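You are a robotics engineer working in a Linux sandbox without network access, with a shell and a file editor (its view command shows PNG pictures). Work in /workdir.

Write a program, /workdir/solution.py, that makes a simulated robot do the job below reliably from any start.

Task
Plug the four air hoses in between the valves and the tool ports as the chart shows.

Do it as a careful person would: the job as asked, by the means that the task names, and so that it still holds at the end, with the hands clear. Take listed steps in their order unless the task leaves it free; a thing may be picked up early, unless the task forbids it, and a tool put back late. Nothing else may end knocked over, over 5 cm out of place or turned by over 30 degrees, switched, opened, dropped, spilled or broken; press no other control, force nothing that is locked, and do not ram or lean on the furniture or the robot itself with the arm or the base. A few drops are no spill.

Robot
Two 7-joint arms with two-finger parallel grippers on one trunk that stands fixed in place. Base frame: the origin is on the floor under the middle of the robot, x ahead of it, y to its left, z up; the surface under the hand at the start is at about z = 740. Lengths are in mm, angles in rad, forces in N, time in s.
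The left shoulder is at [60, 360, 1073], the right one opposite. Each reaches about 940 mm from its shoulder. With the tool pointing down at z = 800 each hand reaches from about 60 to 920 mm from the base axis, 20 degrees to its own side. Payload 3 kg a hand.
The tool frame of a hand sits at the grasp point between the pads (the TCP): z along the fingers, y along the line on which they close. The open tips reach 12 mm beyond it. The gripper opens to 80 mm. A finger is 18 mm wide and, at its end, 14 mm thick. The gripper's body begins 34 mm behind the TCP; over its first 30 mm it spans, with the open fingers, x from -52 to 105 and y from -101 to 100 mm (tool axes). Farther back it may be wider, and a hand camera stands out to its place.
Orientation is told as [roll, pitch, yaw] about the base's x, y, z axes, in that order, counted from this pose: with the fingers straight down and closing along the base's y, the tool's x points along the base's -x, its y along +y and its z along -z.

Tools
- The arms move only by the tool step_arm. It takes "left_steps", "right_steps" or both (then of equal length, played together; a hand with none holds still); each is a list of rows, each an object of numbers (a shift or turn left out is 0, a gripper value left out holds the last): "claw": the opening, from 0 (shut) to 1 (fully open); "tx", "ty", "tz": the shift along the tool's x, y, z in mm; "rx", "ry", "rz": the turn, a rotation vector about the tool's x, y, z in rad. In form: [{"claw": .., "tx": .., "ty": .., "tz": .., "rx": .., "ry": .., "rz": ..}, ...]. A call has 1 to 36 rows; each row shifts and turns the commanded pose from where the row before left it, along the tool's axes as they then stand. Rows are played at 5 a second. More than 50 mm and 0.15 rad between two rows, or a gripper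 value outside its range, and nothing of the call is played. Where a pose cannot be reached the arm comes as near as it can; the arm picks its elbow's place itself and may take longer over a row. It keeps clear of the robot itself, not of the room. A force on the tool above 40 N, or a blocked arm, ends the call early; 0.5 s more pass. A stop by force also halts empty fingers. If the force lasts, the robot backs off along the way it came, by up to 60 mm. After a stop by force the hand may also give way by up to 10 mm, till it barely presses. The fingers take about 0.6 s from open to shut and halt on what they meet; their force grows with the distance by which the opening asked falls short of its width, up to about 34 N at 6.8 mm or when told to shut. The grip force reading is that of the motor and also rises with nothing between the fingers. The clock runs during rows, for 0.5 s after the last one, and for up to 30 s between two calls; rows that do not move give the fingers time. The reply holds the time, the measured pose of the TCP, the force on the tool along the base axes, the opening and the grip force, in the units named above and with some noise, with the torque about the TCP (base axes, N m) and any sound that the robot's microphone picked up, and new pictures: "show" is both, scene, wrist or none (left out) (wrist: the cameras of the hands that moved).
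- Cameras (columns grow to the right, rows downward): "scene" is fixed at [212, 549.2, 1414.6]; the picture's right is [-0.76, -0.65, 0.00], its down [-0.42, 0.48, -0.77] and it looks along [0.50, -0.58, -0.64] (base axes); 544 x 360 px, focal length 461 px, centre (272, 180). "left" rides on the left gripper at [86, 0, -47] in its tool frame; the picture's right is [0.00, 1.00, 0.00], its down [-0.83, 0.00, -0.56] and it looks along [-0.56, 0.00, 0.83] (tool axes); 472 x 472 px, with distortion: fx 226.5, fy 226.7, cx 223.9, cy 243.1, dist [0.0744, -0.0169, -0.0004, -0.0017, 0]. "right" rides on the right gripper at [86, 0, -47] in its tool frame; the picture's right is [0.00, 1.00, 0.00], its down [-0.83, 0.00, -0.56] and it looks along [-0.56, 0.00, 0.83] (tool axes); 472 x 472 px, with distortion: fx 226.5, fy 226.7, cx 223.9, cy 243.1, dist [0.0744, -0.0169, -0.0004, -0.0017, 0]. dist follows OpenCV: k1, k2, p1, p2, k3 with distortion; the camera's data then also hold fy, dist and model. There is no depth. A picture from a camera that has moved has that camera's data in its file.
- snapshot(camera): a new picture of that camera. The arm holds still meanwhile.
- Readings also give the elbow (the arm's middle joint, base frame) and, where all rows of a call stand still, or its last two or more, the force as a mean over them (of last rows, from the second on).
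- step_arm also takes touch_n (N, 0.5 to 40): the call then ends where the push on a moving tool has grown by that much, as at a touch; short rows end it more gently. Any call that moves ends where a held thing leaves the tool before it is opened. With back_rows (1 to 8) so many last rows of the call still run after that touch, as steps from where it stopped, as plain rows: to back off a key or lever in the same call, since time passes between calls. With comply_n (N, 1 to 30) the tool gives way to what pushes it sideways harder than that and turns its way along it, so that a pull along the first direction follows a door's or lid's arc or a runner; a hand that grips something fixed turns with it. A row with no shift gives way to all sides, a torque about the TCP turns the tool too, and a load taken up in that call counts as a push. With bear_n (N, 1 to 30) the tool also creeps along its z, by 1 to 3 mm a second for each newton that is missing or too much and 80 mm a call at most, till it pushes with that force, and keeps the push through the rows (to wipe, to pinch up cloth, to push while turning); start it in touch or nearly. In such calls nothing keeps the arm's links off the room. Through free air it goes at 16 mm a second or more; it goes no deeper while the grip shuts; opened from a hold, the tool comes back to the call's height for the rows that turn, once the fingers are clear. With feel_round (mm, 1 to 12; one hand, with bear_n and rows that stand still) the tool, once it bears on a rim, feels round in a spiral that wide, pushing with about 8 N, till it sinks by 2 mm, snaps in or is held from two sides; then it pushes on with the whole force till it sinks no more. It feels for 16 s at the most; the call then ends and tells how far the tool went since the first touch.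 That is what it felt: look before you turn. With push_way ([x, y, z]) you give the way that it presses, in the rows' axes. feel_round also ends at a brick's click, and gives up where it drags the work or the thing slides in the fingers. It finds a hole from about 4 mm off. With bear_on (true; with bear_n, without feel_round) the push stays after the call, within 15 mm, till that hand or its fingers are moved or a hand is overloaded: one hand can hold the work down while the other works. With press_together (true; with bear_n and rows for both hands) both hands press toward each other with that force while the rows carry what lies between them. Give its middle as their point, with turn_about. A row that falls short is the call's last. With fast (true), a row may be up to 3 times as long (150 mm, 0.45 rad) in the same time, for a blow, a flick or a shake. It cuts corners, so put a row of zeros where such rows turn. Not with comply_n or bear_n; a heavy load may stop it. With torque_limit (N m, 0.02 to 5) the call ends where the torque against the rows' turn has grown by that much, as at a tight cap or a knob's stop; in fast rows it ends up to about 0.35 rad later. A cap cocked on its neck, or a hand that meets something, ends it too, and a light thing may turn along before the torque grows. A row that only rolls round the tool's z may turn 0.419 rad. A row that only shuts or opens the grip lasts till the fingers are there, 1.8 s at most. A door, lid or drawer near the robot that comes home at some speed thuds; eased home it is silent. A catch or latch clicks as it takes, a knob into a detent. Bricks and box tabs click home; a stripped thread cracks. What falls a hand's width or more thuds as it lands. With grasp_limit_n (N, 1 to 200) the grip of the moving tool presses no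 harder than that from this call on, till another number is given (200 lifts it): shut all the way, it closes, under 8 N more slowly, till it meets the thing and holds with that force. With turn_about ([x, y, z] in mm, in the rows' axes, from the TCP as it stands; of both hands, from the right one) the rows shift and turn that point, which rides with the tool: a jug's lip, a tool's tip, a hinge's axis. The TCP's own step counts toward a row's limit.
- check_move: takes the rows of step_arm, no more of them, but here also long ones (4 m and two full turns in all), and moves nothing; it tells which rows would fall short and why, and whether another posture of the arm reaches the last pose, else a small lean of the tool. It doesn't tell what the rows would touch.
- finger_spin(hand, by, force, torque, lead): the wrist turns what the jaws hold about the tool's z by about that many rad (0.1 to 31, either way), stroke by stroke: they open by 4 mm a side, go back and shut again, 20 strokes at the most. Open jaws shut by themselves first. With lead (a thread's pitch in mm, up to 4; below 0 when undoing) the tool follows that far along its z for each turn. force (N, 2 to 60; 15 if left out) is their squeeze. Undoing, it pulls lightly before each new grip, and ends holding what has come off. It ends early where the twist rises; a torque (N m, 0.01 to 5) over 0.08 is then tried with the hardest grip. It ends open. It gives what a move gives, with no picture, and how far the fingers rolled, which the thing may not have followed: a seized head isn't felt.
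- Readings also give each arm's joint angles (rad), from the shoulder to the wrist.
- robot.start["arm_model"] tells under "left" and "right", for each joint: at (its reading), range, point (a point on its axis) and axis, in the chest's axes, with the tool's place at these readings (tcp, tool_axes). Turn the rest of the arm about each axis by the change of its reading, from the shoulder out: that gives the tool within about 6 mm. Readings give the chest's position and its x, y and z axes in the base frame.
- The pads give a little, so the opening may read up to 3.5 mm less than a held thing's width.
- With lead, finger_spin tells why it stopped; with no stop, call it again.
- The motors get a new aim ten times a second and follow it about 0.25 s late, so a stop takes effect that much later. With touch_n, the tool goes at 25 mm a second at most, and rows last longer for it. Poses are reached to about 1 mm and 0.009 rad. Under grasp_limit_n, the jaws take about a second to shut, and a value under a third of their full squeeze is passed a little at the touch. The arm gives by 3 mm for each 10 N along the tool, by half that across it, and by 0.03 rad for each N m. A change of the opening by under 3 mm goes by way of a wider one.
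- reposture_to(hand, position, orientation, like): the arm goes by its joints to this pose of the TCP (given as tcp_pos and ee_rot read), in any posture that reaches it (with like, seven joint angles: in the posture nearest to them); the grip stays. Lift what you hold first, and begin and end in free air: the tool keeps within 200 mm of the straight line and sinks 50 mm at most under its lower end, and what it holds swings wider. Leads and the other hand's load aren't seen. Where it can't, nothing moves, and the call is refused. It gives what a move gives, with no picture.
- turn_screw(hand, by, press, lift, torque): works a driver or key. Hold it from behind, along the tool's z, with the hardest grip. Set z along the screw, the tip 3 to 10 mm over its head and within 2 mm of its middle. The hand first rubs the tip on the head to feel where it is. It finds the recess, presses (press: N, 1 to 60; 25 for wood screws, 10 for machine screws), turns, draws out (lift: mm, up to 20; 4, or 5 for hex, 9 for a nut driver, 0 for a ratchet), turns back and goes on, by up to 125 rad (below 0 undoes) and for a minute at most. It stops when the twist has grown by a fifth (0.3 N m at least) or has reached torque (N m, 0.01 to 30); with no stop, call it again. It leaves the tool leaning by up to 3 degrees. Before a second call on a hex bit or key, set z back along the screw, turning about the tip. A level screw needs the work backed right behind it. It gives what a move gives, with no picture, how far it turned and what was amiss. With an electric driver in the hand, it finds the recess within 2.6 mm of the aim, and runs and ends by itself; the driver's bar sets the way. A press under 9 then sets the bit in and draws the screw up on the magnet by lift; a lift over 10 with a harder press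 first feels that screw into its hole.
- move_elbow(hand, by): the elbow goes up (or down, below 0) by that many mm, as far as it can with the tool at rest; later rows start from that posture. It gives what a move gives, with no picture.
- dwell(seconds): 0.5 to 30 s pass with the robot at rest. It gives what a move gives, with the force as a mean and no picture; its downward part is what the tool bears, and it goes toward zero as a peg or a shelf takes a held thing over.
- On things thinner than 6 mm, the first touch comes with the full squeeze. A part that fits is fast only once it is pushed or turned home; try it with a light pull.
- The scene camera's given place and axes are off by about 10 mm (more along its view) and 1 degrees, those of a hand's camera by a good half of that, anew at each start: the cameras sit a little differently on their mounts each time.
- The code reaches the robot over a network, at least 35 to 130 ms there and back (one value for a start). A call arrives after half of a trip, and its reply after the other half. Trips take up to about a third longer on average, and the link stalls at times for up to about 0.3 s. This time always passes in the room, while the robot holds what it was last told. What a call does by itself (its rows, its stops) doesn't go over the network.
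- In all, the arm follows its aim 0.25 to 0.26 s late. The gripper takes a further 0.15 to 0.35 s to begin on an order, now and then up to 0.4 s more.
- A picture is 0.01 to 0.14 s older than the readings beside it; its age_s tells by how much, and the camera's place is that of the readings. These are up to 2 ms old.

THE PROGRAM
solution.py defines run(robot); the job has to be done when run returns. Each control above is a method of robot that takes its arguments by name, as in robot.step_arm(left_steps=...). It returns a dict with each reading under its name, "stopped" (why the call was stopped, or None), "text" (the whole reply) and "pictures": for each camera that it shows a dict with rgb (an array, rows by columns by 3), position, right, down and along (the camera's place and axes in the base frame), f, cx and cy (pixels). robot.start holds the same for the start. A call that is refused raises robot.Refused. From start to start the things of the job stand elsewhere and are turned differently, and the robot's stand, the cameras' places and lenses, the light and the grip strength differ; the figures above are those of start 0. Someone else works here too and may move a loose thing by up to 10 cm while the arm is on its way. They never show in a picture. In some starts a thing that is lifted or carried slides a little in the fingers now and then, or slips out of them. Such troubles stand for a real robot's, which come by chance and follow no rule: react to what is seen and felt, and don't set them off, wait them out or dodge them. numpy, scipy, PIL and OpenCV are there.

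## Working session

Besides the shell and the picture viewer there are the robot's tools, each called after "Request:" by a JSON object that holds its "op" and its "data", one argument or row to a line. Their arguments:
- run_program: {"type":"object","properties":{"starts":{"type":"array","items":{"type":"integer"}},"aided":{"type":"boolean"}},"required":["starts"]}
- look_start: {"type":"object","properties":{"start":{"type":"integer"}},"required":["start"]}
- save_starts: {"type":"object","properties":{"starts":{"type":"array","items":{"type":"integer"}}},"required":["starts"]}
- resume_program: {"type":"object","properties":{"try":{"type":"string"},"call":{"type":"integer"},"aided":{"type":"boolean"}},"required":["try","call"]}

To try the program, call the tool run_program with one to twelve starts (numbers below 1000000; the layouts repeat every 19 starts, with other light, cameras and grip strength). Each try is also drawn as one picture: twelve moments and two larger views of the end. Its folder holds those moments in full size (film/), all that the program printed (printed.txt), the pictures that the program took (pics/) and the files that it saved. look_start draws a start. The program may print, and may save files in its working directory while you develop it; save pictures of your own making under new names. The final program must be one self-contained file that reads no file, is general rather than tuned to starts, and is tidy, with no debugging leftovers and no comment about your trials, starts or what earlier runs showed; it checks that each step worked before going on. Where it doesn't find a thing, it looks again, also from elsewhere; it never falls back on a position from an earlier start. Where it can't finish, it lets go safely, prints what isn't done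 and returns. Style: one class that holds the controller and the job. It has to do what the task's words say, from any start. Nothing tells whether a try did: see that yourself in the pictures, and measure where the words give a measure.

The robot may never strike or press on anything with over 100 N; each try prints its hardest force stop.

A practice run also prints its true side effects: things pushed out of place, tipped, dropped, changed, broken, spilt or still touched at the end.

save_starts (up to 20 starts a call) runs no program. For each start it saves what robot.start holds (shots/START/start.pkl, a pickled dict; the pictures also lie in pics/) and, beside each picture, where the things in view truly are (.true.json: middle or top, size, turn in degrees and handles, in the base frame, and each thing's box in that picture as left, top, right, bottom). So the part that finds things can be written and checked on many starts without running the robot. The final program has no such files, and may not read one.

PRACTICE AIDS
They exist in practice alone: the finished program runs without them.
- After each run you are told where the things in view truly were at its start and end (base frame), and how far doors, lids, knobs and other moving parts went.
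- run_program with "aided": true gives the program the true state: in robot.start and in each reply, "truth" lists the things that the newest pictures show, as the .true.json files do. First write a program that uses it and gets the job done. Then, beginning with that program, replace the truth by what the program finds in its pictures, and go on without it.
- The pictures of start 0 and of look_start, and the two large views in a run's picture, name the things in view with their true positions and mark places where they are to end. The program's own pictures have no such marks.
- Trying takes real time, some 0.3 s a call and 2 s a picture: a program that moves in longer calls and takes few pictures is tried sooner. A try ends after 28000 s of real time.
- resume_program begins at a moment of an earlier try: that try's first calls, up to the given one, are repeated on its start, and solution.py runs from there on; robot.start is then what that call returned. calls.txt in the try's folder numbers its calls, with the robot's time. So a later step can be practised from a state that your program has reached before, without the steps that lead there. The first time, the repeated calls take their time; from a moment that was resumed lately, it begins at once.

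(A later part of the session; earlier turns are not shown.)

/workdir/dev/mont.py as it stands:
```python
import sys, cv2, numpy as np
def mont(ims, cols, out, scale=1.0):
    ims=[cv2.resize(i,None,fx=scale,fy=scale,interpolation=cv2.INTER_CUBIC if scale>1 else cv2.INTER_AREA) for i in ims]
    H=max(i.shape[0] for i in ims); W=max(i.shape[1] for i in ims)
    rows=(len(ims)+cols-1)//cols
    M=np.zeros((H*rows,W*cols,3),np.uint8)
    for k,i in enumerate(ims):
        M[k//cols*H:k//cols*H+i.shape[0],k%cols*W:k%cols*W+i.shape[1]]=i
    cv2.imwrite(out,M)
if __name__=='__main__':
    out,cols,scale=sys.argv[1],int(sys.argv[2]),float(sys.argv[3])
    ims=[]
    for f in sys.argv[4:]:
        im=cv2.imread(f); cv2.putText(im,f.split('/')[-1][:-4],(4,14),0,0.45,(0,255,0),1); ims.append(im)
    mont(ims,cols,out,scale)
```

```bash
cd /workdir; cat src/70_job.py; cat dev/hook.py dev/x2.py dev/x3.py dev/mk.sh dev/rs.sh dev/o.sh dev/lv.py
```

```text
    # ------------------------------------------------------------------ the job

    def scan(self, hand):
        """Looks over the table on this hand's side. Returns the views and the loose plugs by colour."""
        middle = self.on_block("port", [0, SIDE[hand] * 320, 5])
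        views = self.look(hand, middle, [(180 - SIDE[hand] * turn, tilt, distance) for turn, tilt, distance in (
            (0, -15, 310), (-35, -5, 310), (35, -10, 330), (0, 0, 380), (-60, 0, 350))], 2)
        if not views:
            raise Trouble(f"the {hand} hand cannot look over its side of the table")
        found = {}
        for colour in set(COLOURS) - set(self.seated.values()):
            plugs = [plug for plug in self.find_plugs(views, colour, middle - [200, 200, -3], middle + [180, 240, 18], True)
                     if plug.score > 0.4][:2]
            if plugs:
                found[colour], self.side[colour] = plugs, hand
                self.lying[colour] = np.concatenate([self.hose_points(views, colour)] + [
                    [[*(plug.centre + s * plug.direction), radius, 1.0] for s, radius in ((-6, 8), (5, 8), (17, 9.5), (32, 5))]
                    for plug in plugs])
            elif self.side.get(colour) == hand:
                del self.side[colour]
                self.lying.pop(colour, None)
        return views, found

    def drag(self, hand, plug, goal, bearing, lift):
        """Takes a lying plug from above and lays it down at the goal. False if the hand cannot get at it."""
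        for option in sorted(self.grasp_options(plug, (90, 75, 105)), key=lambda option: option.cost + abs(option.angle - 90) / 40)[:4]:
            if option.cost < 8 and self.take(hand, option):
                break
        else:
            return False
        p, axes = self.pose(hand)
        axes_there = self.frame(self.heading(bearing), UP, option.angle)
        there = np.r_[goal[:2], self.table + 13.5] - 3.5 * self.heading(bearing)
        self.move(hand, [(p + lift * UP, axes), (there + lift * UP - 0.6 * (lift - 25) * self.heading(bearing), axes_there),
                         (there + 28 * UP, axes_there)], step=15)
        self.creep(hand, there, touch=3, step=3)
        self.let_go(hand, 30.0)
        return True

    def lanes(self, hand):
        """Places and bearings on the open table for a plug to lie."""
        return [(self.on_block("valve", [x, SIDE[hand] * y, 8]), bearing)
                for x in (5, 30) for y in range(190, 471, 20) for bearing in (160.0, 180.0, 200.0)]

    def free_lanes(self, hand, colour):
        """Each lane with how crowded a tilted hand would be that takes a plug of this colour there."""
        lanes = self.lanes(hand)
        poses = [(place + 10 * UP, self.frame(self.heading(bearing + turn), UP, GRIP_ANGLE))
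                 for place, bearing in lanes for turn in (-12, 12)]
        crowded = (self.crowding(poses, OPENING + 14, held=colour) + self.pinching(poses, OPENING + 14, colour)
                   + 0.3 * self.crowding([(p + 10 * UP, axes) for p, axes in poses], OPENING, 8.0, held=colour))
        return [(cost + 0.005 * (place[0] - lanes[0][0][0]), place, bearing)
                for cost, (place, bearing) in zip(crowded.reshape(-1, 2).max(1), lanes)]

    def way_out(self, hand, plug, twin):
        """The cheapest drag towards taking this plug with the tilted hand: its cost, the plug to drag, whereto and its bearing."""
        drags, own = [], self.bearing(plug.direction)
        for cost, place, bearing in self.free_lanes(hand, plug.colour):
            cost += 1.2 + 0.004 * abs(place[1] - plug.centre[1]) + 0.005 * abs(self.wrap(bearing - own))
            if twin is not None:
                aside = self.heading(bearing + 90) * np.sign((twin.centre - plug.centre) @ self.heading(own + 90))
                if (twin.centre - place) @ aside < 42:
                    place = place + 72 * aside
                    pose = (place + 8 * UP, self.frame(self.heading(bearing), UP, 90))
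                    cost += 1.0 + 0.5 * self.crowding([pose], 30.0, held=plug.colour)[0]
                    drags.append((cost + 0.1 * max(0, abs(place[1] - self.blocks["valve"][1]) - 500), twin, place, bearing))
                    continue
            drags.append((cost, plug, place, bearing))
        return min(drags, key=lambda drag: drag[0])

    def uncover(self, hand, colour, views, found):
        """Drags away a hose that lies over this one. False if there is none."""
        for other in set(found) - {colour}:
            if sum(self.covers(view, other, colour) - 2 * self.covers(view, colour, other) for view in views) > 6:
                away = np.sign(self.lying[other][:, 1].mean() - self.lying[colour][:, 1].mean() + 40 * SIDE[hand])
                place = max((place for place, _ in self.lanes(hand)), key=lambda place: away * place[1] + place[0] / 10)
                return self.drag(hand, max(found[other], key=lambda plug: away * plug.centre[1]), place, 180.0, 70.0)
        return False

    def pick_up(self, colour):
        """Takes one plug of a loose hose with the hand tilted. Returns the hand and its grip."""
        prospects = {}
        for attempt in range(8):
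            hand = self.side.get(colour, HANDS[attempt % 2])
            views, found = self.scan(hand)
            if colour not in found or (attempt < 3 and self.uncover(hand, colour, views, found)):
                continue
            choices = []
            for plug in found[colour]:
                twin = next((other for other in found[colour] if other is not plug), None)
                hose = self.lying[colour][:, :3] - plug.centre
                side = np.sign(np.median(hose[np.linalg.norm(hose, axis=1) < 220] @ np.cross(UP, plug.direction))) or 1
                if (hand, side) not in prospects:
                    prospects[hand, side] = self.plans(colour, hand, (55 * side, 5))[0].cost
                prospect = prospects[hand, side] * (1 - attempt / 8)
                for option in self.grasp_options(plug, (GRIP_ANGLE,))[:1]:
                    p, axes = option.pose
                    if option.cost < 1.5 + attempt / 3 and self.reachable(hand, [(p - 50 * axes[:, 2], axes), option.pose]):
                        choices.append((prospect + 0.6 * option.cost, option, None))
                cost, *drag = self.way_out(hand, plug, twin)
                choices.append((prospect + cost, None, drag))
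            for _, option, drag in sorted(choices, key=lambda choice: choice[0]):
                if drag and self.drag(hand, *drag, 25.0):
                    break
                grip = option and self.take(hand, option)
                if grip:
                    return hand, grip
        raise Trouble(f"the {colour} hose could not be picked up")

    def raising(self, hand, grip, lying):
        """The way from a pose that holds a lying plug to one that holds it upright above the table.

        It stays low while it turns, so that the table bears the other end until the hose stands."""
        p, axes = lying
        tip, azimuth = p + axes @ (grip.centre + TIP * grip.direction), self.azimuth(axes)
        for height, short in ((34, 0), (34, 15), (60, 0), (60, 15), (90, 0)):
            turned = self.leaning(azimuth, grip.angle - short)
            way = [(p + 14 * UP, axes), (self.upright_pose(grip, tip + height * UP, azimuth)[0], turned),
                   self.upright_pose(grip, tip + 150 * UP, azimuth)]
            if max(self.crowding(self.poses_along(way, 20, 0.2), 15.0, held=grip.colour)) < 1.5 and self.reachable(hand, way):
                break
        return way

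    def dangling_tip(self, hand, grip):
        """Where the tip of the other end hangs, from the held tip: beside it, towards the camera and up."""
        view, (p, axes) = self.snap(hand), self.pose(hand)
        tip, azimuth = p + axes @ (grip.centre + TIP * grip.direction), self.azimuth(axes)
        for plug in self.find_plugs([view], grip.colour, tip - [115, 115, 70], tip + [115, 115, 15]):
            offset = plug.centre + TIP * plug.direction - tip
            hang = np.array([offset @ self.heading(azimuth + 90), offset @ self.heading(azimuth), offset[2]])
            if plug.score > 0.35 and plug.direction[2] < -0.7 and abs(hang[1]) < 60:
                return hang
        return None

    def load(self, grip, hang=None):
        """The held plug with its hose, and the end that hangs from it, as boxes in the tool frame."""
        boxes = [(grip.centre - 45 * grip.direction, (8, 8, 82), grip.angle)]
        if hang is not None:
            side = np.cross([0, 1, 0], grip.direction)
            middle = grip.centre + (TIP - hang[2] - 90) * grip.direction + hang[1] * side - [0, hang[0], 0]
            boxes.append((middle, (12, 12, 90), grip.angle))
        return boxes

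    def first_end(self, colour):
        hand, grip = self.pick_up(colour)
        self.lying.pop(colour, None)
        self.move(hand, self.raising(hand, grip, self.pose(hand)), step=12, turn=0.1)
        self.held_plug(hand, grip)
        hang = self.dangling_tip(hand, grip)
        if hang is None:
            raise Trouble(f"the other end of the {colour} hose is not in sight")

        def over_spot(height):
            beside = hang[0] * self.heading(plan.azimuth + 90) + hang[1] * self.heading(plan.azimuth)
            return np.r_[(plan.spot - beside)[:2], max(height - hang[2], mouth[2] + 9)]

        for plan in self.plans(colour, hand, hang)[:8]:
            mouth = self.socket(*plan.key)
            way = self.route(hand, self.upright_pose(grip, over_spot(mouth[2] + 45), plan.azimuth), load=self.load(grip, hang),
                             onward=[self.upright_pose(grip, mouth - 14 * UP, plan.azimuth)], heights=(0, 30), held=colour)
            if way:
                break
        else:
            raise Trouble(f"no way was found for the {colour} hose")
        self.move(hand, way, step=20, turn=0.1)
        now = self.dangling_tip(hand, grip)
        hang = hang if now is None else now
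        down = over_spot(plan.spot[2] - 25)
        self.move(hand, [self.upright_pose(grip, tip, plan.azimuth) for tip in (
            over_spot(mouth[2] + 15), down, np.r_[mouth[:2], max(down[2] - 10, mouth[2] + 10)])], step=7, touch_n=8)
        self.plug_in(hand, grip, plan.key, plan.azimuth)
        self.free_end[colour] = Record(centre=plan.spot + TIP * UP, direction=-UP, hand=plan.helper, azimuth=plan.regrasp)
        self.let_go(hand)

    def find_free_end(self, colour):
        last = self.free_end[colour]
        target = np.r_[last.centre[:2], self.table + 55]
        views = self.look(last.hand, target, [(last.azimuth + turn, 42, 225) for turn in (0, -28, 28, -50, 50, -75, 75)], 3, dip=16)
        for plug in self.find_plugs(views, colour, target - [90, 90, 47], target + [90, 90, 45]):
            if plug.score > 0.48 and len(views) > 1 and all(np.linalg.norm((plug.centre - self.socket(*key))[:2]) > 12 for key in self.seated):
                plug.hand, plug.azimuth = last.hand, last.azimuth
                self.free_end[colour] = plug
                return plug
        raise Trouble(f"the free end of the {colour} hose was not found")

    def stand_free_end(self, hand):
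        """Stands the held free end on its tip where it is best taken again."""
        grip = self.grip[hand]
        first, second = self.ends(grip.colour)
        mouth, (p, axes) = self.socket(*first), self.pose(hand)
        tip, (spots, settled) = p + axes @ (grip.centre + TIP * grip.direction), self.level_spots(mouth)
        cost = (((np.linalg.norm((spots - mouth)[:, :2], axis=1) - 60) / 22) ** 2 + 0.02 * np.linalg.norm((spots - tip)[:, :2], axis=1)
                + 0.05 * self.random.random() * (spots - tip) @ self.heading(360 * self.random.random()))
        near = np.argsort(cost)[:60]
        regrasp = {helper: self.regrasp_cost(grip.colour, first, second, helper, settled[near]) for helper in HANDS}
        helper = min(HANDS, key=lambda helper: (regrasp[helper].min(1) + cost[near]).min())
        stances = [self.upright_pose(grip, np.zeros(3), azimuth) for azimuth in LEANS[hand]]
        crowded = np.array([self.crowding([(spot + q, turned) for q, turned in stances], 27.0, held=grip.colour) for spot in spots[near]])
        total = crowded + (regrasp[helper].min(1) + cost[near])[:, None] + 0.01 * abs(LEANS[hand] - self.azimuth(axes))
        self.creep(hand, p + max(0, mouth[2] + 12 - tip[2]) * UP, touch=10)
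        for choice in np.argsort(total, axis=None)[:6]:
            i, lean = np.unravel_index(choice, total.shape)
            spot, azimuth = settled[near[i]], LEANS[hand][lean]
            down = self.upright_pose(grip, spot - UP, azimuth)
            way = self.route(hand, self.upright_pose(grip, np.r_[spot[:2], mouth[2] + 15], azimuth), onward=[down],
                             load=self.load(grip), heights=(0, 30), held=grip.colour, limit=15.0)
            if way:
                self.move(hand, way, step=12, turn=0.08)
                self.creep(hand, *down, touch=2, step=2)
                self.free_end[grip.colour] = Record(centre=spot + TIP * UP, direction=-UP, hand=helper,
                                                    azimuth=LEANS[helper][regrasp[helper][i].argmin()])
                break
        self.let_go(hand)

    def shift_free_end(self, plug):
        """Takes an awkwardly placed free end as best it can and stands it somewhere better."""
        options = [option for behind in (0, 22, 35) for option in self.grasp_options(plug, (GRIP_ANGLE, 65, 85), (0,), behind)]
        choices = [(option.cost + 0.02 * option.behind + 0.03 * (option.angle - GRIP_ANGLE) + 0.08 * self.overreach(hand, option), hand, option)
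                   for option in options for hand in HANDS]
        for _, hand, option in sorted(choices, key=lambda choice: choice[0])[:12]:
            if option.cost < 12 and self.take(hand, option):
                return self.stand_free_end(hand)
        raise Trouble(f"the free end of the {plug.colour} hose cannot be taken")

    def overreach(self, hand, option):
        """By how many degrees a grasp leans further round than this hand does well."""
        azimuth = self.azimuth(option.pose[1])
        return max(LEANS[hand][0] - azimuth, azimuth - LEANS[hand][-1], 0)

    def second_end(self, colour):
        first, second = self.ends(colour)
        plug, mouth = self.find_free_end(colour), self.socket(*second)
        bearing, choices = self.bearing(plug.centre - self.socket(*first)), []
        options = self.grasp_options(plug, (GRIP_ANGLE,), (0, 8, 16))
        azimuths = np.array([self.azimuth(option.pose[1]) for option in options])
        for hand in HANDS:
            finish = self.finish_cost(colour, first, second, hand, bearing, azimuths)
            choices += [(option.cost + cost.min() + 0.08 * self.overreach(hand, option) + 0.3 * (hand != plug.hand), hand, option, cost)
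                        for option, cost in zip(options, finish) if option.cost < 4]
        for _, hand, option, finish in sorted(choices, key=lambda choice: choice[0])[:6]:
            grip = self.take(hand, option)
            if grip:
                break
        else:
            return self.shift_free_end(plug)
        self.held_plug(hand, grip)
        p, axes = self.pose(hand)
        tip = p + axes @ (grip.centre + TIP * grip.direction)
        self.move(hand, [(p + 15 * UP, axes), self.upright_pose(grip, np.r_[tip[:2], mouth[2] + 25], self.azimuth(axes))], step=8, touch_n=8)
        self.held_plug(hand, grip)
        for azimuth in LEANS[hand][np.argsort(finish)[:4]]:
            way = self.route(hand, self.upright_pose(grip, mouth + 25 * UP, azimuth), load=self.load(grip), heights=(0, 30),
                             onward=[self.upright_pose(grip, mouth - 14 * UP, azimuth)], held=colour, limit=12.0)
            if way:
                break
        else:
            raise Trouble(f"no way was found for the free end of the {colour} hose")
        self.move(hand, way, step=12, turn=0.08)
        self.plug_in(hand, grip, second, azimuth)
        del self.free_end[colour]
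        self.let_go(hand)

    def order(self):
        """Inner ports first, the furthest from the hose first: the hand needs the row beside a port free."""
        def rank(colour):
            port = self.chart[colour]["port"]
            return port in (0, 3), port if self.side.get(colour) == "right" else 3 - port
        return sorted(COLOURS, key=rank)

    def lay_down(self, hand):
        """Lays a hose that hangs from the hand back on the open table."""
        grip, (p, axes) = self.grip[hand], self.pose(hand)
        _, place, bearing = min(self.free_lanes(hand, grip.colour),
                                key=lambda lane: lane[0] + 0.004 * abs(lane[1][1] - SIDE[hand] * 340) + 0.01 * abs(lane[2] - 180))
        axes = self.frame(self.heading(bearing), UP, grip.angle)
        lying = (place - axes @ grip.centre, axes)
        down = self.raising(hand, grip, lying)[::-1]
        self.creep(hand, np.r_[p[:2], max(p[2], self.table + 170)], touch=10, step=8)
        way = self.route(hand, down[0], load=self.load(grip), heights=(0, 30), held=grip.colour, limit=30.0)
        if way:
            self.move(hand, way + down[1:], step=12, turn=0.1)
            self.creep(hand, lying[0], touch=3, step=3)
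        self.side[grip.colour] = hand
        self.let_go(hand, 30.0)

    def recover(self):
        """Puts down what is held, and backs the hands off."""
        for hand in HANDS:
            try:
                if hand in self.grip and self.state[hand + "_width"] > 2:
                    (self.stand_free_end if self.grip[hand].colour in self.seated.values() else self.lay_down)(hand)
            except (Trouble, self.robot.Refused) as trouble:
                print(f"Could not put the hose down as planned: {trouble}")
            p = self.pose(hand)[0]
            if hand in self.grip or p[2] < self.table + 110:
                self.let_go(hand, max(27.0, self.state[hand + "_width"]))

    def connected(self, colour):
        return all(key in self.seated for key in self.chart[colour].items())

    def connect(self, colour):
        for _ in range(8):
            if self.connected(colour):
                return
            try:
                (self.second_end if colour in self.seated.values() else self.first_end)(colour)
            except (Trouble, self.robot.Refused) as trouble:
                print(f"Trying again: {trouble}")
                self.recover()

    def run(self):
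        self.survey()
        for hand in HANDS[::-1]:
            self.scan(hand)
        self.work()

    def work(self):
        for colour in self.order():
            self.connect(colour)
        for hand in HANDS:
            self.rest(hand)



import pickle, time, traceback
np.set_printoptions(precision=1, suppress=True, linewidth=200)


import builtins
OUT = []
def print(*a):
    OUT.append(' '.join(map(str, a)))
RESUME = None
LIMIT = 2
KEEP = ('posture', 'mount', 'table', 'blocks', 'seated', 'free_end', 'lying', 'side', 'chart', 'grip')


class Counter:
    def __init__(s, robot): s.robot, s.n, s.start, s.Refused = robot, 0, robot.start, robot.Refused
    def __getattr__(s, name):
        def call(**k):
            s.n += 1
            s.last = {'text': 'refused'}; s.last = getattr(s.robot, name)(**k)
            return s.last
        return call


class Dev(HoseJob):
    def check(s, name):
        st = {k: getattr(s, k) for k in KEEP}
        st['free_end'] = {c: Record(**{k: v for k, v in vars(p).items() if k != 'views'}) for c, p in s.free_end.items()}
        s.marks[s.robot.n] = pickle.dumps(st); s.say('==', name, 'call', s.robot.n)
    def __init__(s, robot):
        super().__init__(Counter(robot)); s.marks = {}
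        if RESUME:
            import base64, zlib
            s.robot.n = RESUME[0]; vars(s).update(pickle.loads(zlib.decompress(base64.b64decode(RESUME[1]))))
        s.log = []; s.tag = ''; s.t0 = time.time(); s.checks = 0; s.calls = 0
    def say(s, *a): print(f'[{s.state["clock"]:.0f}]', *a)
    def tplugs(s, col):
        return [(t['centre'], t['yaw'], t['tilt']) for t in s.state.get('truth', []) if t['name'] == col + ' hose plug']
    def snap(s, hand):
        v = super().snap(hand)
        import inspect
        s.log.append(dict(name=inspect.stack()[1].function + '/' + inspect.stack()[2].function, tag=s.tag, cam=hand, pic=s.state['pictures'][hand], st={k: x for k, x in s.state.items() if k not in ('pictures', 'arm_model')}, seated=dict(s.seated)))
        v.index = len(s.log) - 1
        return v
    def reachable(s, ways):
        ok = super().reachable(ways); s.checks += 1
        if not ok: s.say('      unreachable', s.robot.last['text'][:200].replace('\n', ' '))
        return ok
    def play(s, rows, **o):
        r = super().play(rows, **o); s.calls += 1; hand = list(rows)[0]
        if o.get('bear_n', 0) > 2 or (r['stopped'] and o.get('touch_n', 9) > 3) or r.get('heard'):
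            s.say('   ', hand, {k: v for k, v in o.items() if k != 'push_way'}, s.pose(hand)[0], 'F', r[hand + '_contact_force'], r.get('heard') or '', (r['stopped'] or '')[30:110])
        return r
    def held_plug(s, hand, grip):
        g = super().held_plug(hand, grip); p, R = s.pose(hand); s.log[-1]['grip'] = vars(grip)
        T = s.tplugs(grip.colour); msg = ''
        if T:
            c, yaw, tilt = min(T, key=lambda t: np.linalg.norm(t[0] - p)); msg = f'true mid {(np.array(c) - p) @ R} tilt {tilt}'
        s.say('   held', f'#{len(s.log)-1} w={s.state[hand + "_width"]} prior mid', grip.centre + 13.5 * grip.direction, round(grip.angle), 'fit', g.centre + 13.5 * g.direction, round(g.angle), f's={g.score:.2f}', msg)
        return g
    def scene(s):
        s.state.update(s.robot.snapshot(camera='scene'))
    def dump(s):
        pickle.dump(dict(log=s.log, marks=s.marks, mount=s.mount, blocks=s.blocks, table=s.table), open('log.pkl', 'wb'))
        print('real', round(time.time() - s.t0), 'calls', s.calls, 'checks', s.checks, 'views', len(s.log))
    def scan(s, hand):
        V, F = super().scan(hand)
        s.say('scan', hand, f'#{V[0].index}', {c: [(p.centre[:2].round().tolist(), round(s.bearing(p.direction)), round(float(p.score), 2)) for p in P] for c, P in F.items()})
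        return V, F
    def drag(s, hand, plug, goal, bearing, lift):
        s.say('drag', plug.colour, plug.centre, '->', goal, bearing, lift); return super().drag(hand, plug, goal, bearing, lift)
    def take(s, hand, o):
        s.say('take', hand, o.plug.colour, o.pose[0], 'az', round(s.azimuth(o.pose[1])), 'tilt', round(np.degrees(np.arccos(-o.pose[1][2, 2]))), 'w', o.width, 'angle', o.angle, 'behind', o.behind, 'cost', round(o.cost, 1))
        return super().take(hand, o)
    def plans(s, colour, hand, hang):
        t = time.time(); P = super().plans(colour, hand, hang); p = P[0]
        s.say('  plan', colour, np.array(hang), round(p.cost, 1), p.key, p.azimuth, p.spot, p.helper, p.regrasp, f'{time.time()-t:.0f}s')
        return P
    def dangling_tip(s, hand, grip):
        h = super().dangling_tip(hand, grip); s.say('   hang', f'#{len(s.log)-1}', h, s.tplugs(grip.colour)); return h
    def find_free_end(s, colour):
        p = super().find_free_end(colour); s.say('free', f'#{[v.index for v in p.views]}', p.centre + 13.5 * p.direction, p.direction.round(2).tolist(), round(p.score, 2), s.tplugs(colour)); return p
    def plug_in(s, hand, grip, key, az):
        s.say('plug_in', hand, grip.colour, key, az); s.scene(); super().plug_in(hand, grip, key, az); s.say('SEATED', grip.colour, key)
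    def recover(s):
        s.say('RECOVER', {h: s.state[h + '_width'] for h in HANDS}); s.scene()
        s.troubles = getattr(s, 'troubles', 0) + 1
        if s.troubles > LIMIT: raise RuntimeError('too many')
        super().recover()
    def stand_free_end(s, hand):
        super().stand_free_end(hand); s.say('stood', [p.centre for p in s.free_end.values()])
    def raising(s, hand, grip, lying):
        w = super().raising(hand, grip, lying); s.say('   raising', round(w[1][0][2]), round(np.degrees(np.arccos(-w[1][1][2, 2])))); return w
    def first_end(s, colour):
        s.check('first ' + colour); super().first_end(colour)
    def second_end(s, colour):
        s.check('second ' + colour); super().second_end(colour)


def run(robot):
    s = Dev(robot)
    try:
        (s.work if RESUME else s.run)(); s.say('END')
    except Exception:
        print(traceback.format_exc()[-200:])
    s.scene(); s.dump(); open('out.txt', 'w').write('\n'.join(OUT) + '\n')
    builtins.print('seated', len(s.seated), [l[:90] for l in OUT if l.startswith(('Trying', 'Could', 'real')) or 'Error' in l])

def run(robot):
    s = Dev(robot); h = 'right'; g = s.grip[h] = s.usual_grip('blue'); g.least_width = 10; s.lying.pop('blue')
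    def rep(tag):
        s.state.update(robot.snapshot(camera='scene')); T = s.tplugs('blue'); p, R = s.pose(h)
        if len(T) < 2: s.snap(h); T = s.tplugs('blue')
        T = sorted(T, key=lambda t: np.linalg.norm(t[0] - p))
        d = np.array(T[-1][0]) - T[0][0]
        builtins.print(tag, np.round([d @ s.heading(az + 90), d @ s.heading(az), d[2]]), T[-1][2], end=' | ')
    try:
        az = 165; tip = np.array([650., -300, 1020])
        s.move({h: [s.upright_pose(g, tip, az)]}, step=20, turn=0.1); rep('a')
        for roll, pitch in ((10, 0), (20, 0), (10, 0), (0, 0), (0, 15), (0, 30), (0, 48), (0, 25), (0, 0), (-15, 0), (0, 0), (20, 0), (40, 0), (15, 0)):
            p, R = s.upright_pose(g, tip, az); T = (Rotation.from_rotvec(np.radians(roll) * s.heading(az)) * Rotation.from_rotvec(np.radians(pitch) * s.heading(az - 90))).as_matrix()
            s.move({h: [(tip + T @ (p - tip), T @ R)]}, step=20, turn=0.06); rep(f'r{roll} p{pitch}'); s.play({h: [{}] * 8}); rep('')
            builtins.print()
        p = s.hanging_end(h); print(p.centre + 13.5 * p.direction, p.direction, p.score, s.tplugs('blue'))
        O = [o for o in s.grasp_options(p, (48,)) if s.overreach('left', o) < 1]
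        print([(round(s.azimuth(o.pose[1])), round(o.cost, 1)) for o in O if o.width > 30])
        for o in O[:6]:
            if s.take('left', o): break
        s.held_plug('left', s.grip['left']); s.scene()
        goals = {'left': (s.socket('valve', 0) + 25 * UP, 130), 'right': (s.socket('port', 1) + 25 * UP, 250)}
        W = s.carrying(goals, 1040); print(s.reachable(W)); s.move(W, step=20, turn=0.1); s.scene()
        for k in HANDS: s.held_plug(k, s.grip[k])
    except Exception:
        print(traceback.format_exc()[-300:])
    s.dump(); builtins.print('\n'.join(OUT))
#!/bin/bash
cd /workdir; cat src/*.py dev/hook.py "$@" > solution.py; python -c "import ast;ast.parse(open('solution.py').read())"
#!/bin/bash
# rs.sh RUN CALL [extra]: build solution.py resuming with the program state at that checkpoint
cd /workdir; dev/mk.sh ${3:-dev/x2.py}
python - "$1" "$2" <<'E'
import sys,pickle,base64,zlib
m=pickle.load(open(f'runs/{sys.argv[1]}/log.pkl','rb'))['marks']; n=int(sys.argv[2])
s=open('solution.py').read().replace('RESUME = None',f'RESUME = ({n}, {base64.b64encode(zlib.compress(m[n])).decode()!r})')
open('solution.py','w').write(s)
E
#!/bin/bash
# o.sh RUN FROM TO : digest of out.txt between robot times
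awk -v a=${2:-0} -v b=${3:-99999} '{ if (match($0,/^\[[0-9]+\]/)) t=substr($0,2,RLENGTH-2)+0; if (t>=a && t<=b) print }' /workdir/runs/$1/out.txt | grep -vE "${4:-zzzz}" | sed 's/prior mid \[[^]]*\] [0-9]* //; s/; the commanded.*//; s/it sank and bears again.*/sank/; s/the force on the tool changed by as much as was asked/touch/; s/\.0\b//g; s/  */ /g' | cut -c1-170
import sys,pickle; sys.path.insert(0,'/workdir/dev')
from mont import *
D=pickle.load(open(f'/workdir/runs/{sys.argv[1]}/log.pkl','rb')); L=D['log']
I=[int(a) for a in sys.argv[2:]]
if not I:
    for i,l in enumerate(L): print(i,l['name'],l['cam'],l['st']['clock'],l['tag'])
else:
    ims=[]
    for i in I:
        im=np.ascontiguousarray(L[i]['pic']['rgb'][::-1,::-1,::-1]); cv2.putText(im,str(i),(4,16),0,.6,(0,255,0),2); ims.append(im)
    mont(ims,min(len(ims),4 if len(ims)>6 else 3),'/workdir/tmp/m.png',0.8 if len(ims)>3 else 1)
```

```bash
cd /workdir; ls runs/017_start0 runs/017_start0/film runs/019_start9 runs/021_start9; ls start0/pics; cat start0/pics/000_scene.true.json 2>/dev/null | head -c 3000
```

```text
runs/017_start0:
calls.txt
film
film.png
log.pkl
pics
printed.txt
solution.py

runs/017_start0/film:
00_0s.png
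01_39s.png
02_68s.png
03_109s.png
04_151s.png
05_212s.png
06_271s.png
07_377s.png
08_500s.png
09_642s.png
10_695s.png
11_739s.png

runs/019_start9:
calls.txt
film
film.png
log.pkl
out.txt
pics
printed.txt
solution.py

runs/021_start9:
calls.txt
film
film.png
log.pkl
pics
printed.txt
solution.py
000_left.json
000_left.png
000_right.json
000_right.png
000_scene.json
000_scene.png
```

View /workdir/start0/pics/000_scene.png

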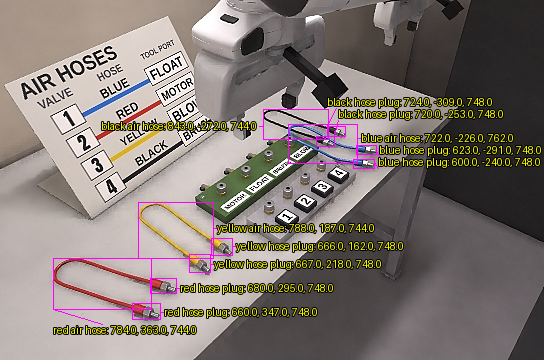

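View /workdir/runs/017_start0/film.png

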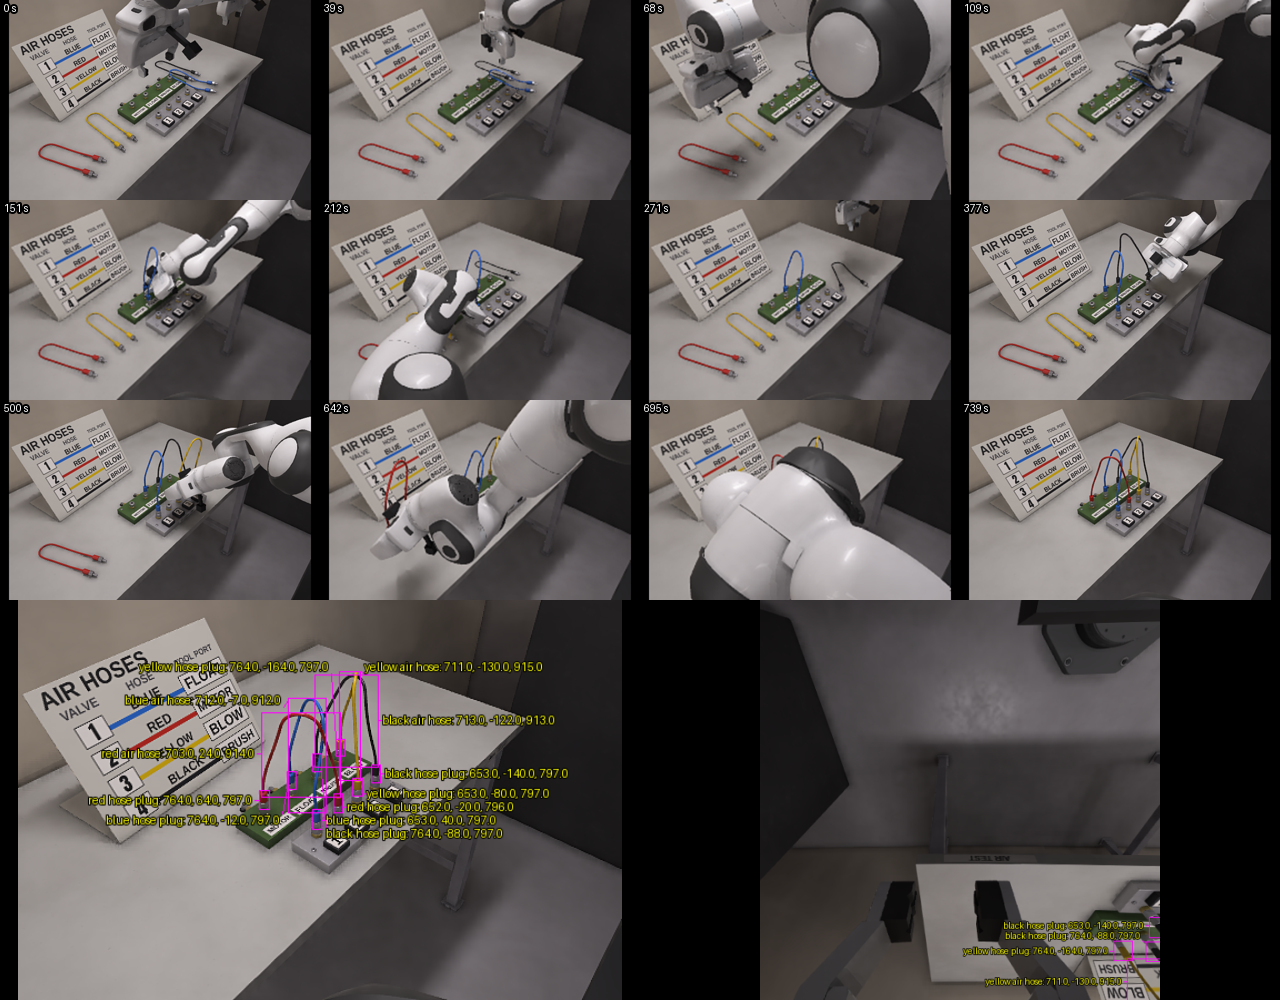

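```bash
cd /workdir; for r in 017_start4 018_start4 019_start4 019_start2 019_start9 019_start11; do echo == $r; grep -n -i -E "left the tool|slip|slid" runs/$r/printed.txt runs/$r/out.txt runs/$r/calls.txt 2>/dev/null | cut -c1-220 | head -5; done; head -5 runs/019_start4/calls.txt; cat runs/019_start4/printed.txt | cut -c1-400
```

```text
== 017_start4
== 018_start4
runs/018_start4/printed.txt:160:[1123]     left {} [616.8 237.  849.2] F [-0.2, -0.6, 0.1]   the held thing left the tool; the commanded pose is now the measured one
runs/018_start4/printed.txt:161:Trying again: the left hand did not get to its goal (stopped in row 15 (left hand): the held thing left the tool; the commanded pose is now the measured one)
== 019_start4
runs/019_start4/out.txt:58:[403]     right {'bear_n': 4} [ 654.8 -144.2  804.8] F [-0.7, -0.2, -1.0]   the held thing left the tool; the commanded pose is now the measured one
runs/019_start4/out.txt:82:[558]     right {} [ 651.2 -146.3  851.5] F [0.5, -0.2, -0.1]  : the held thing left the tool; the commanded pose is now the measured one
runs/019_start4/out.txt:83:Trying again: the right hand did not get to its goal (stopped in row 10 (right hand): the held thing left the tool; the commanded pose is now the measured one)
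== 019_start2
== 019_start9
== 019_start11
1 0.1 s check_move
2 3.5 s step_arm
3 4.7 s reposture_to
4 4.8 s check_move
5 7.9 s step_arm
seated 5 ['Trying again: the black plug did not go into its socket', 'Trying again: the right hand did not get to its goal (stopped in row 10 (right hand): the ', 'Trying again: no way was found for the free end of the yellow hose', '  ~~~~~~~~~~~~^^\n  File "solution.py", line 1344, in recover\n    if s.troubles > LIMIT: ra', 'real 724 calls 358 checks 151 views 92']
```

```bash
cd /workdir; cat dev/ik.py dev/off.py tmp/ed.py; grep -B14 -A3 "left the tool" runs/017_start4/printed.txt | cut -c1-200 | head -60
```

```text
import sys; sys.path.insert(0,'/workdir/dev')
from base import *
S=pickle.load(open('/workdir/shots/0/start.pkl','rb'))
class Arm:
    def __init__(s,h):
        m=S['arm_model'][h]; s.at=np.array(m['at']); s.rng=np.array(m['range']); s.pt=np.array(m['point'])+[0,0,1073]; s.ax=np.array(m['axis']); s.ax/=np.linalg.norm(s.ax,axis=1)[:,None]
        s.tcp=np.array(m['tcp'])+[0,0,1073]; s.R=np.array(m['tool_axes']).T
    def fk(s,q):
        R=np.eye(3); t=np.zeros(3); P=[];A=[]
        Rs=Rot.from_rotvec(s.ax*(q-s.at)[:,None]).as_matrix()
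        for i in range(7):
            P.append(R@s.pt[i]+t); A.append(R@s.ax[i]); t=t+R@(s.pt[i]-Rs[i]@s.pt[i]); R=R@Rs[i]
        return R@s.tcp+t,R@s.R,np.array(P),np.array(A)
    def ik(s,p,R,q=None,n=150):
        q=s.at.copy() if q is None else q.copy(); lo,hi=s.rng.T.copy(); lo[3]=0.5
        for i in range(n):
            t,Q,P,A=s.fk(q); e=np.r_[(p-t)/300,Rot.from_matrix(R@Q.T).as_rotvec()]
            if np.linalg.norm(e)<1e-3: break
            J=np.vstack([np.cross(A,t-P).T/300,A.T]); w=np.ones(7)
            for _ in range(2):
                dq=w*((J*w).T@np.linalg.solve((J*w)@(J*w).T+1e-3*np.eye(6),e))
                w[((q<=lo+1e-6)&(dq<0))|((q>=hi-1e-6)&(dq>0))]=0
            q=np.clip(q+dq*min(1,0.2/abs(dq).max()),lo,hi)
        return q,np.linalg.norm(e)<3e-3
ARM={h:Arm(h) for h in ('left','right')}
if __name__=='__main__':
    socks=dict(V1=(652,40),V2=(652,-20),V3=(652,-80),V4=(652,-140),P1=(765,65),P2=(765,-11),P3=(765,-88),P4=(765,-164))
    for h,azs in (('left',range(70,221,15)),('right',range(290,139,-15))):
        print(h,' '.join(f'{a:10d}' for a in azs))
        for n,(x,y) in socks.items():
            out=[]
            for a in azs:
                q,ok=ARM[h].ik(np.array([x,y,813.]),frame([0,0,-1],az(a),48))
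                out.append(f'{q[3]:4.1f},{q[5]:5.2f}' if ok else '    --    ')
            print(n,'  ',' '.join(out))
import sys,pickle,glob,time,types,numpy as np,cv2
sys.path.insert(0,'/workdir/dev')
from mont import mont
np.set_printoptions(precision=2,suppress=True,linewidth=200)
src=''.join(open(f).read() for f in sorted(glob.glob('/workdir/src/*.py')))
open('/workdir/tmp/main.py','w').write(src); sys.path.insert(0,'/workdir/tmp')
from main import *
def job(k=0):
    S=pickle.load(open(f'/workdir/shots/{k%19}/start.pkl','rb'))
    return HoseJob(types.SimpleNamespace(start=S)),S
from base import rpy2R
def mk(j,l):
    v=j.make_view(l['cam'],l['pic']); h=l['cam']
    v.tool=(np.array(l['st'][h+'_tcp_pos']),rpy2R(l['st'][h+'_ee_rot'])); v.width=l['st'][h+'_width']; return v
def tplugs(truth,col):
    out=[]
    for t in truth:
        if t['name']==col+' hose plug':
            a=np.radians(t['yaw']-90); e=np.radians(t['tilt'])
            d=np.array([np.cos(a)*np.sin(e),np.sin(a)*np.sin(e),-np.cos(e)])
            out.append((np.array(t['centre'])-13.5*d,d))
    return out
def draw(j,v,im,c,d,col=(0,255,0),sc=1):
    n=j.unit(np.cross(d,c-v.p))
    for s0,s1,r in ((-10.5,10.5,7.5),(10.5,23.5,8.6),(23.5,37.5,3.5)):
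        P=j.project(v,np.array([c+s0*d+r*n,c+s1*d+r*n,c+s1*d-r*n,c+s0*d-r*n]))
        cv2.polylines(im,[np.round(((P+.5)*sc-.5)*8).astype(np.int32)],True,col,1,cv2.LINE_AA,3)
def cmp(p,T):
    if not T: return 'no truth'
    c,d=min(T,key=lambda t:np.linalg.norm(t[0]-p.centre))
    return f'{p.score:.2f} e={np.round(p.centre-c,1)} a={np.degrees(np.arccos(np.clip(d@p.direction,-1,1))):.0f}'
def rep(p,old,new):
    p='/workdir/'+p; s=open(p).read(); assert s.count(old)==1,(p,old,s.count(old)); open(p,'w').write(s.replace(old,new))
def method(p,name,new):
    """replace a whole method (with decorator) by new text"""
    import re
    p='/workdir/'+p; s=open(p).read()
    m=re.search(r'(    @staticmethod\n)?    def '+name+r'\(.*?(?=^    (?:def |@|# ---)|^\S|\Z)',s,re.S|re.M); assert m,name
    open(p,'w').write(s[:m.start()]+(new.strip('\n')+'\n\n' if new else '')+s[m.end():])
```

```bash
cd /workdir; dev/o.sh 019_start4 330 570 'unreach'; echo; sed -n 148,162p runs/018_start4/printed.txt | cut -c1-200
```

```text
[333] right {'bear_n': 5, 'feel_round': 5} [758.8 -94.9 818.3] F [1.3, 0.7, 0.8] sank
[335] right {'bear_n': 27} [759.9 -95.1 811.7] F [-3.6, -1.1, 25.2] snap 
[337] right {'bear_n': 4} [759.3 -95.2 812.4] F [1, -1.2, -7.8] 
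[338] SEATED black ('port', 2)
[344] == second black call 216
[354] free #[37, 38, 39] [719.3 -52. 786.7] [0.06, 0.01, -1] 0.71 [([719, -52, 788], -29, 5), ([764, -88, 796], -28, 1)]
[354] take right black [722.2 -49. 804.1] az 221 tilt 35 w 36 angle 48 behind 0 cost 1
[369] held #41 w=14.4 fit [ 0.5 -0.3 21.2] 42 s=0.29 true mid [-1. -0.1 21.4] tilt 6
[372] held #42 w=14.4 fit [ 1. 0.1 20.6] 38 s=0.35 true mid [-1.3 -0.4 21.8] tilt 9
[376] plug_in right black ('valve', 3) 250
[377] held #43 w=14.4 fit [ 7.8 1.5 17.6] 50 s=0.26 true mid [-0.8 -0.7 21.5] tilt 8
[400] right {'bear_n': 5, 'feel_round': 5} [ 655.1 -143.4 808.3] F [-1.6, 2.3, 6.2] 
[402] right {'bear_n': 27} [ 655.6 -142.8 800.8] F [-5.3, 3.7, 27] 
[403] right {'bear_n': 4} [ 654.8 -144.2 804.8] F [-0.7, -0.2, -1] the held thing left the tool
[406] held #44 w=0 fit [30.1 -0.7 9.3] 105 s=0.29 true mid [-12.6 -18.3 109. ] tilt 6
[428] right {'bear_n': 5, 'feel_round': 5} [ 652.6 -141.5 800.6] F [-3.7, 1.9, 6.6] 
[431] right {'bear_n': 27} [ 652.4 -142.6 800.3] F [-9.7, -0.3, 27.8] 
[433] right {'bear_n': 4} [ 653. -143.8 811.6] F [-0.8, 0.3, -0.6] 
[436] held #45 w=0 fit [ 7.1 -0.7 29. ] 49 s=0.17 true mid [ -4. -21.8 109.1] tilt 6
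[458] right {'bear_n': 5, 'feel_round': 5} [ 650.8 -146.5 800.9] F [3.2, 2.8, 3.6] 
[462] right {'bear_n': 27} [ 650.5 -146.2 800.9] F [-4, 2.3, 27.7] 
[463] right {'bear_n': 4} [ 650.6 -148.6 812.2] F [0.3, 0.4, -0.1] 
[466] held #46 w=0 fit [12.5 0.4 24.2] 36 s=0.22 true mid [-26. -19.9 111.1] tilt 6
[482] right {'bear_n': 5, 'feel_round': 5} [ 646.3 -142.9 800.9] F [0.4, 0.4, 0.9] the force on the tool passed its limit at 40 N (the readings are from after the
[484] right {'bear_n': 27} [ 646.2 -143.2 800.8] F [-5.7, 0.9, 28.5] 
[486] right {'bear_n': 4} [ 646.5 -143.9 810.9] F [-0.8, -0.8, -0.7] 
Trying again: the black plug did not go into its socket
[487] RECOVER {'left': 26.9, 'right': 0}
[492] == second black call 279
[501] free #[47, 48, 49] [702.3 -65.5 772.2] [0.11, -0.01, -0.99] 0.75 [([702, -66, 774], -24, 6), ([764, -89, 796], -27, 1)]
[501] take right black [697.2 -70. 810.9] az 263 tilt 49 w 36 angle 48 behind 22 cost 0.1
[529] stood [array([722.8, -61.7, 801.3])]
[529] == second black call 306
[538] free #[51, 52, 53] [718.9 -74.7 786.7] [0.1, -0.12, -0.99] 0.73 [([718, -76, 788], -28, 9), ([764, -89, 796], -27, 1)]
[538] take right black [714.9 -78.8 804. ] az 253 tilt 44 w 36 angle 48 behind 0 cost 0
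[552] held #55 w=15.2 fit [ 6.5 1. 16.4] 44 s=0.33 true mid [ 8.2 -0.2 14.8] tilt 8
[555] held #56 w=15.2 fit [11.5 0.3 13.5] 52 s=0.30 true mid [ 8.1 0.3 15.2] tilt 1
[558] right {} [ 651.2 -146.3 851.5] F [0.5, -0.2, -0.1] : the held thing left the tool
Trying again: the right hand did not get to its goal (stopped in row 10 (right hand): the held thing left the tool
[558] RECOVER {'left': 26.9, 'right': 0}
[562] == second black call 336

[1049] take left red [618.7 240.1 760.3] az 181 tilt 28 w 36.0 angle 48.0 behind 0.0 cost 0.1
[1070]    held #81 w=15.1 prior mid [ 8.3  0.  16.2] 48 fit [ 0.6  0.4 23.4] 50 s=0.34 true mid [ 6.5  0.  17.8] tilt 79
[1076]    held #82 w=15.1 prior mid [ 8.3  0.  16.2] 48 fit [ 3.4  0.4 20.8] 46 s=0.38 true mid [ 6.   0.2 18.8] tilt 1
[1077]    hang #83 None [([629.0, 241.0, 925.0], -143.0, 1), ([594.0, 226.0, 761.0], -113.0, 35)]
Trying again: the other end of the red hose is not in sight
[1077] RECOVER {'left': 15.1, 'right': 35.9}
[1096] == first red call 731
[1102] scan left #84 {'yellow': [([686.0, 164.0], 169, 0.68), ([683.0, 137.0], 168, 0.67)], 'red': [([637.0, 278.0], 80, 0.67), ([614.0, 238.0], 179, 0.56)]}
[1102]   plan red [-55.   5.] 8.2 ('port', 0) 70.0 [841.9  47.  740.2] left 70.0 3s
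[1102]   plan red [55.  5.] 3.7 ('port', 0) 70.0 [715.9  89.  764.2] left 70.0 3s
[1102] take left red [616.1 238.2 760.4] az 179 tilt 31 w 36.0 angle 48.0 behind 0.0 cost 0.0
[1120]    held #87 w=15.0 prior mid [ 8.3  0.  16.2] 48 fit [ 1.6  0.1 23.4] 49 s=0.36 true mid [ 7.   0.3 18.3] tilt 79
[1123]     left {} [616.8 237.  849.2] F [-0.2, -0.6, 0.1]   the held thing left the tool; the commanded pose is now the measured one
Trying again: the left hand did not get to its goal (stopped in row 15 (left hand): the held thing left the tool; the commanded pose is now the measured one)
[1123] RECOVER {'left': 0.1, 'right': 35.9}
```

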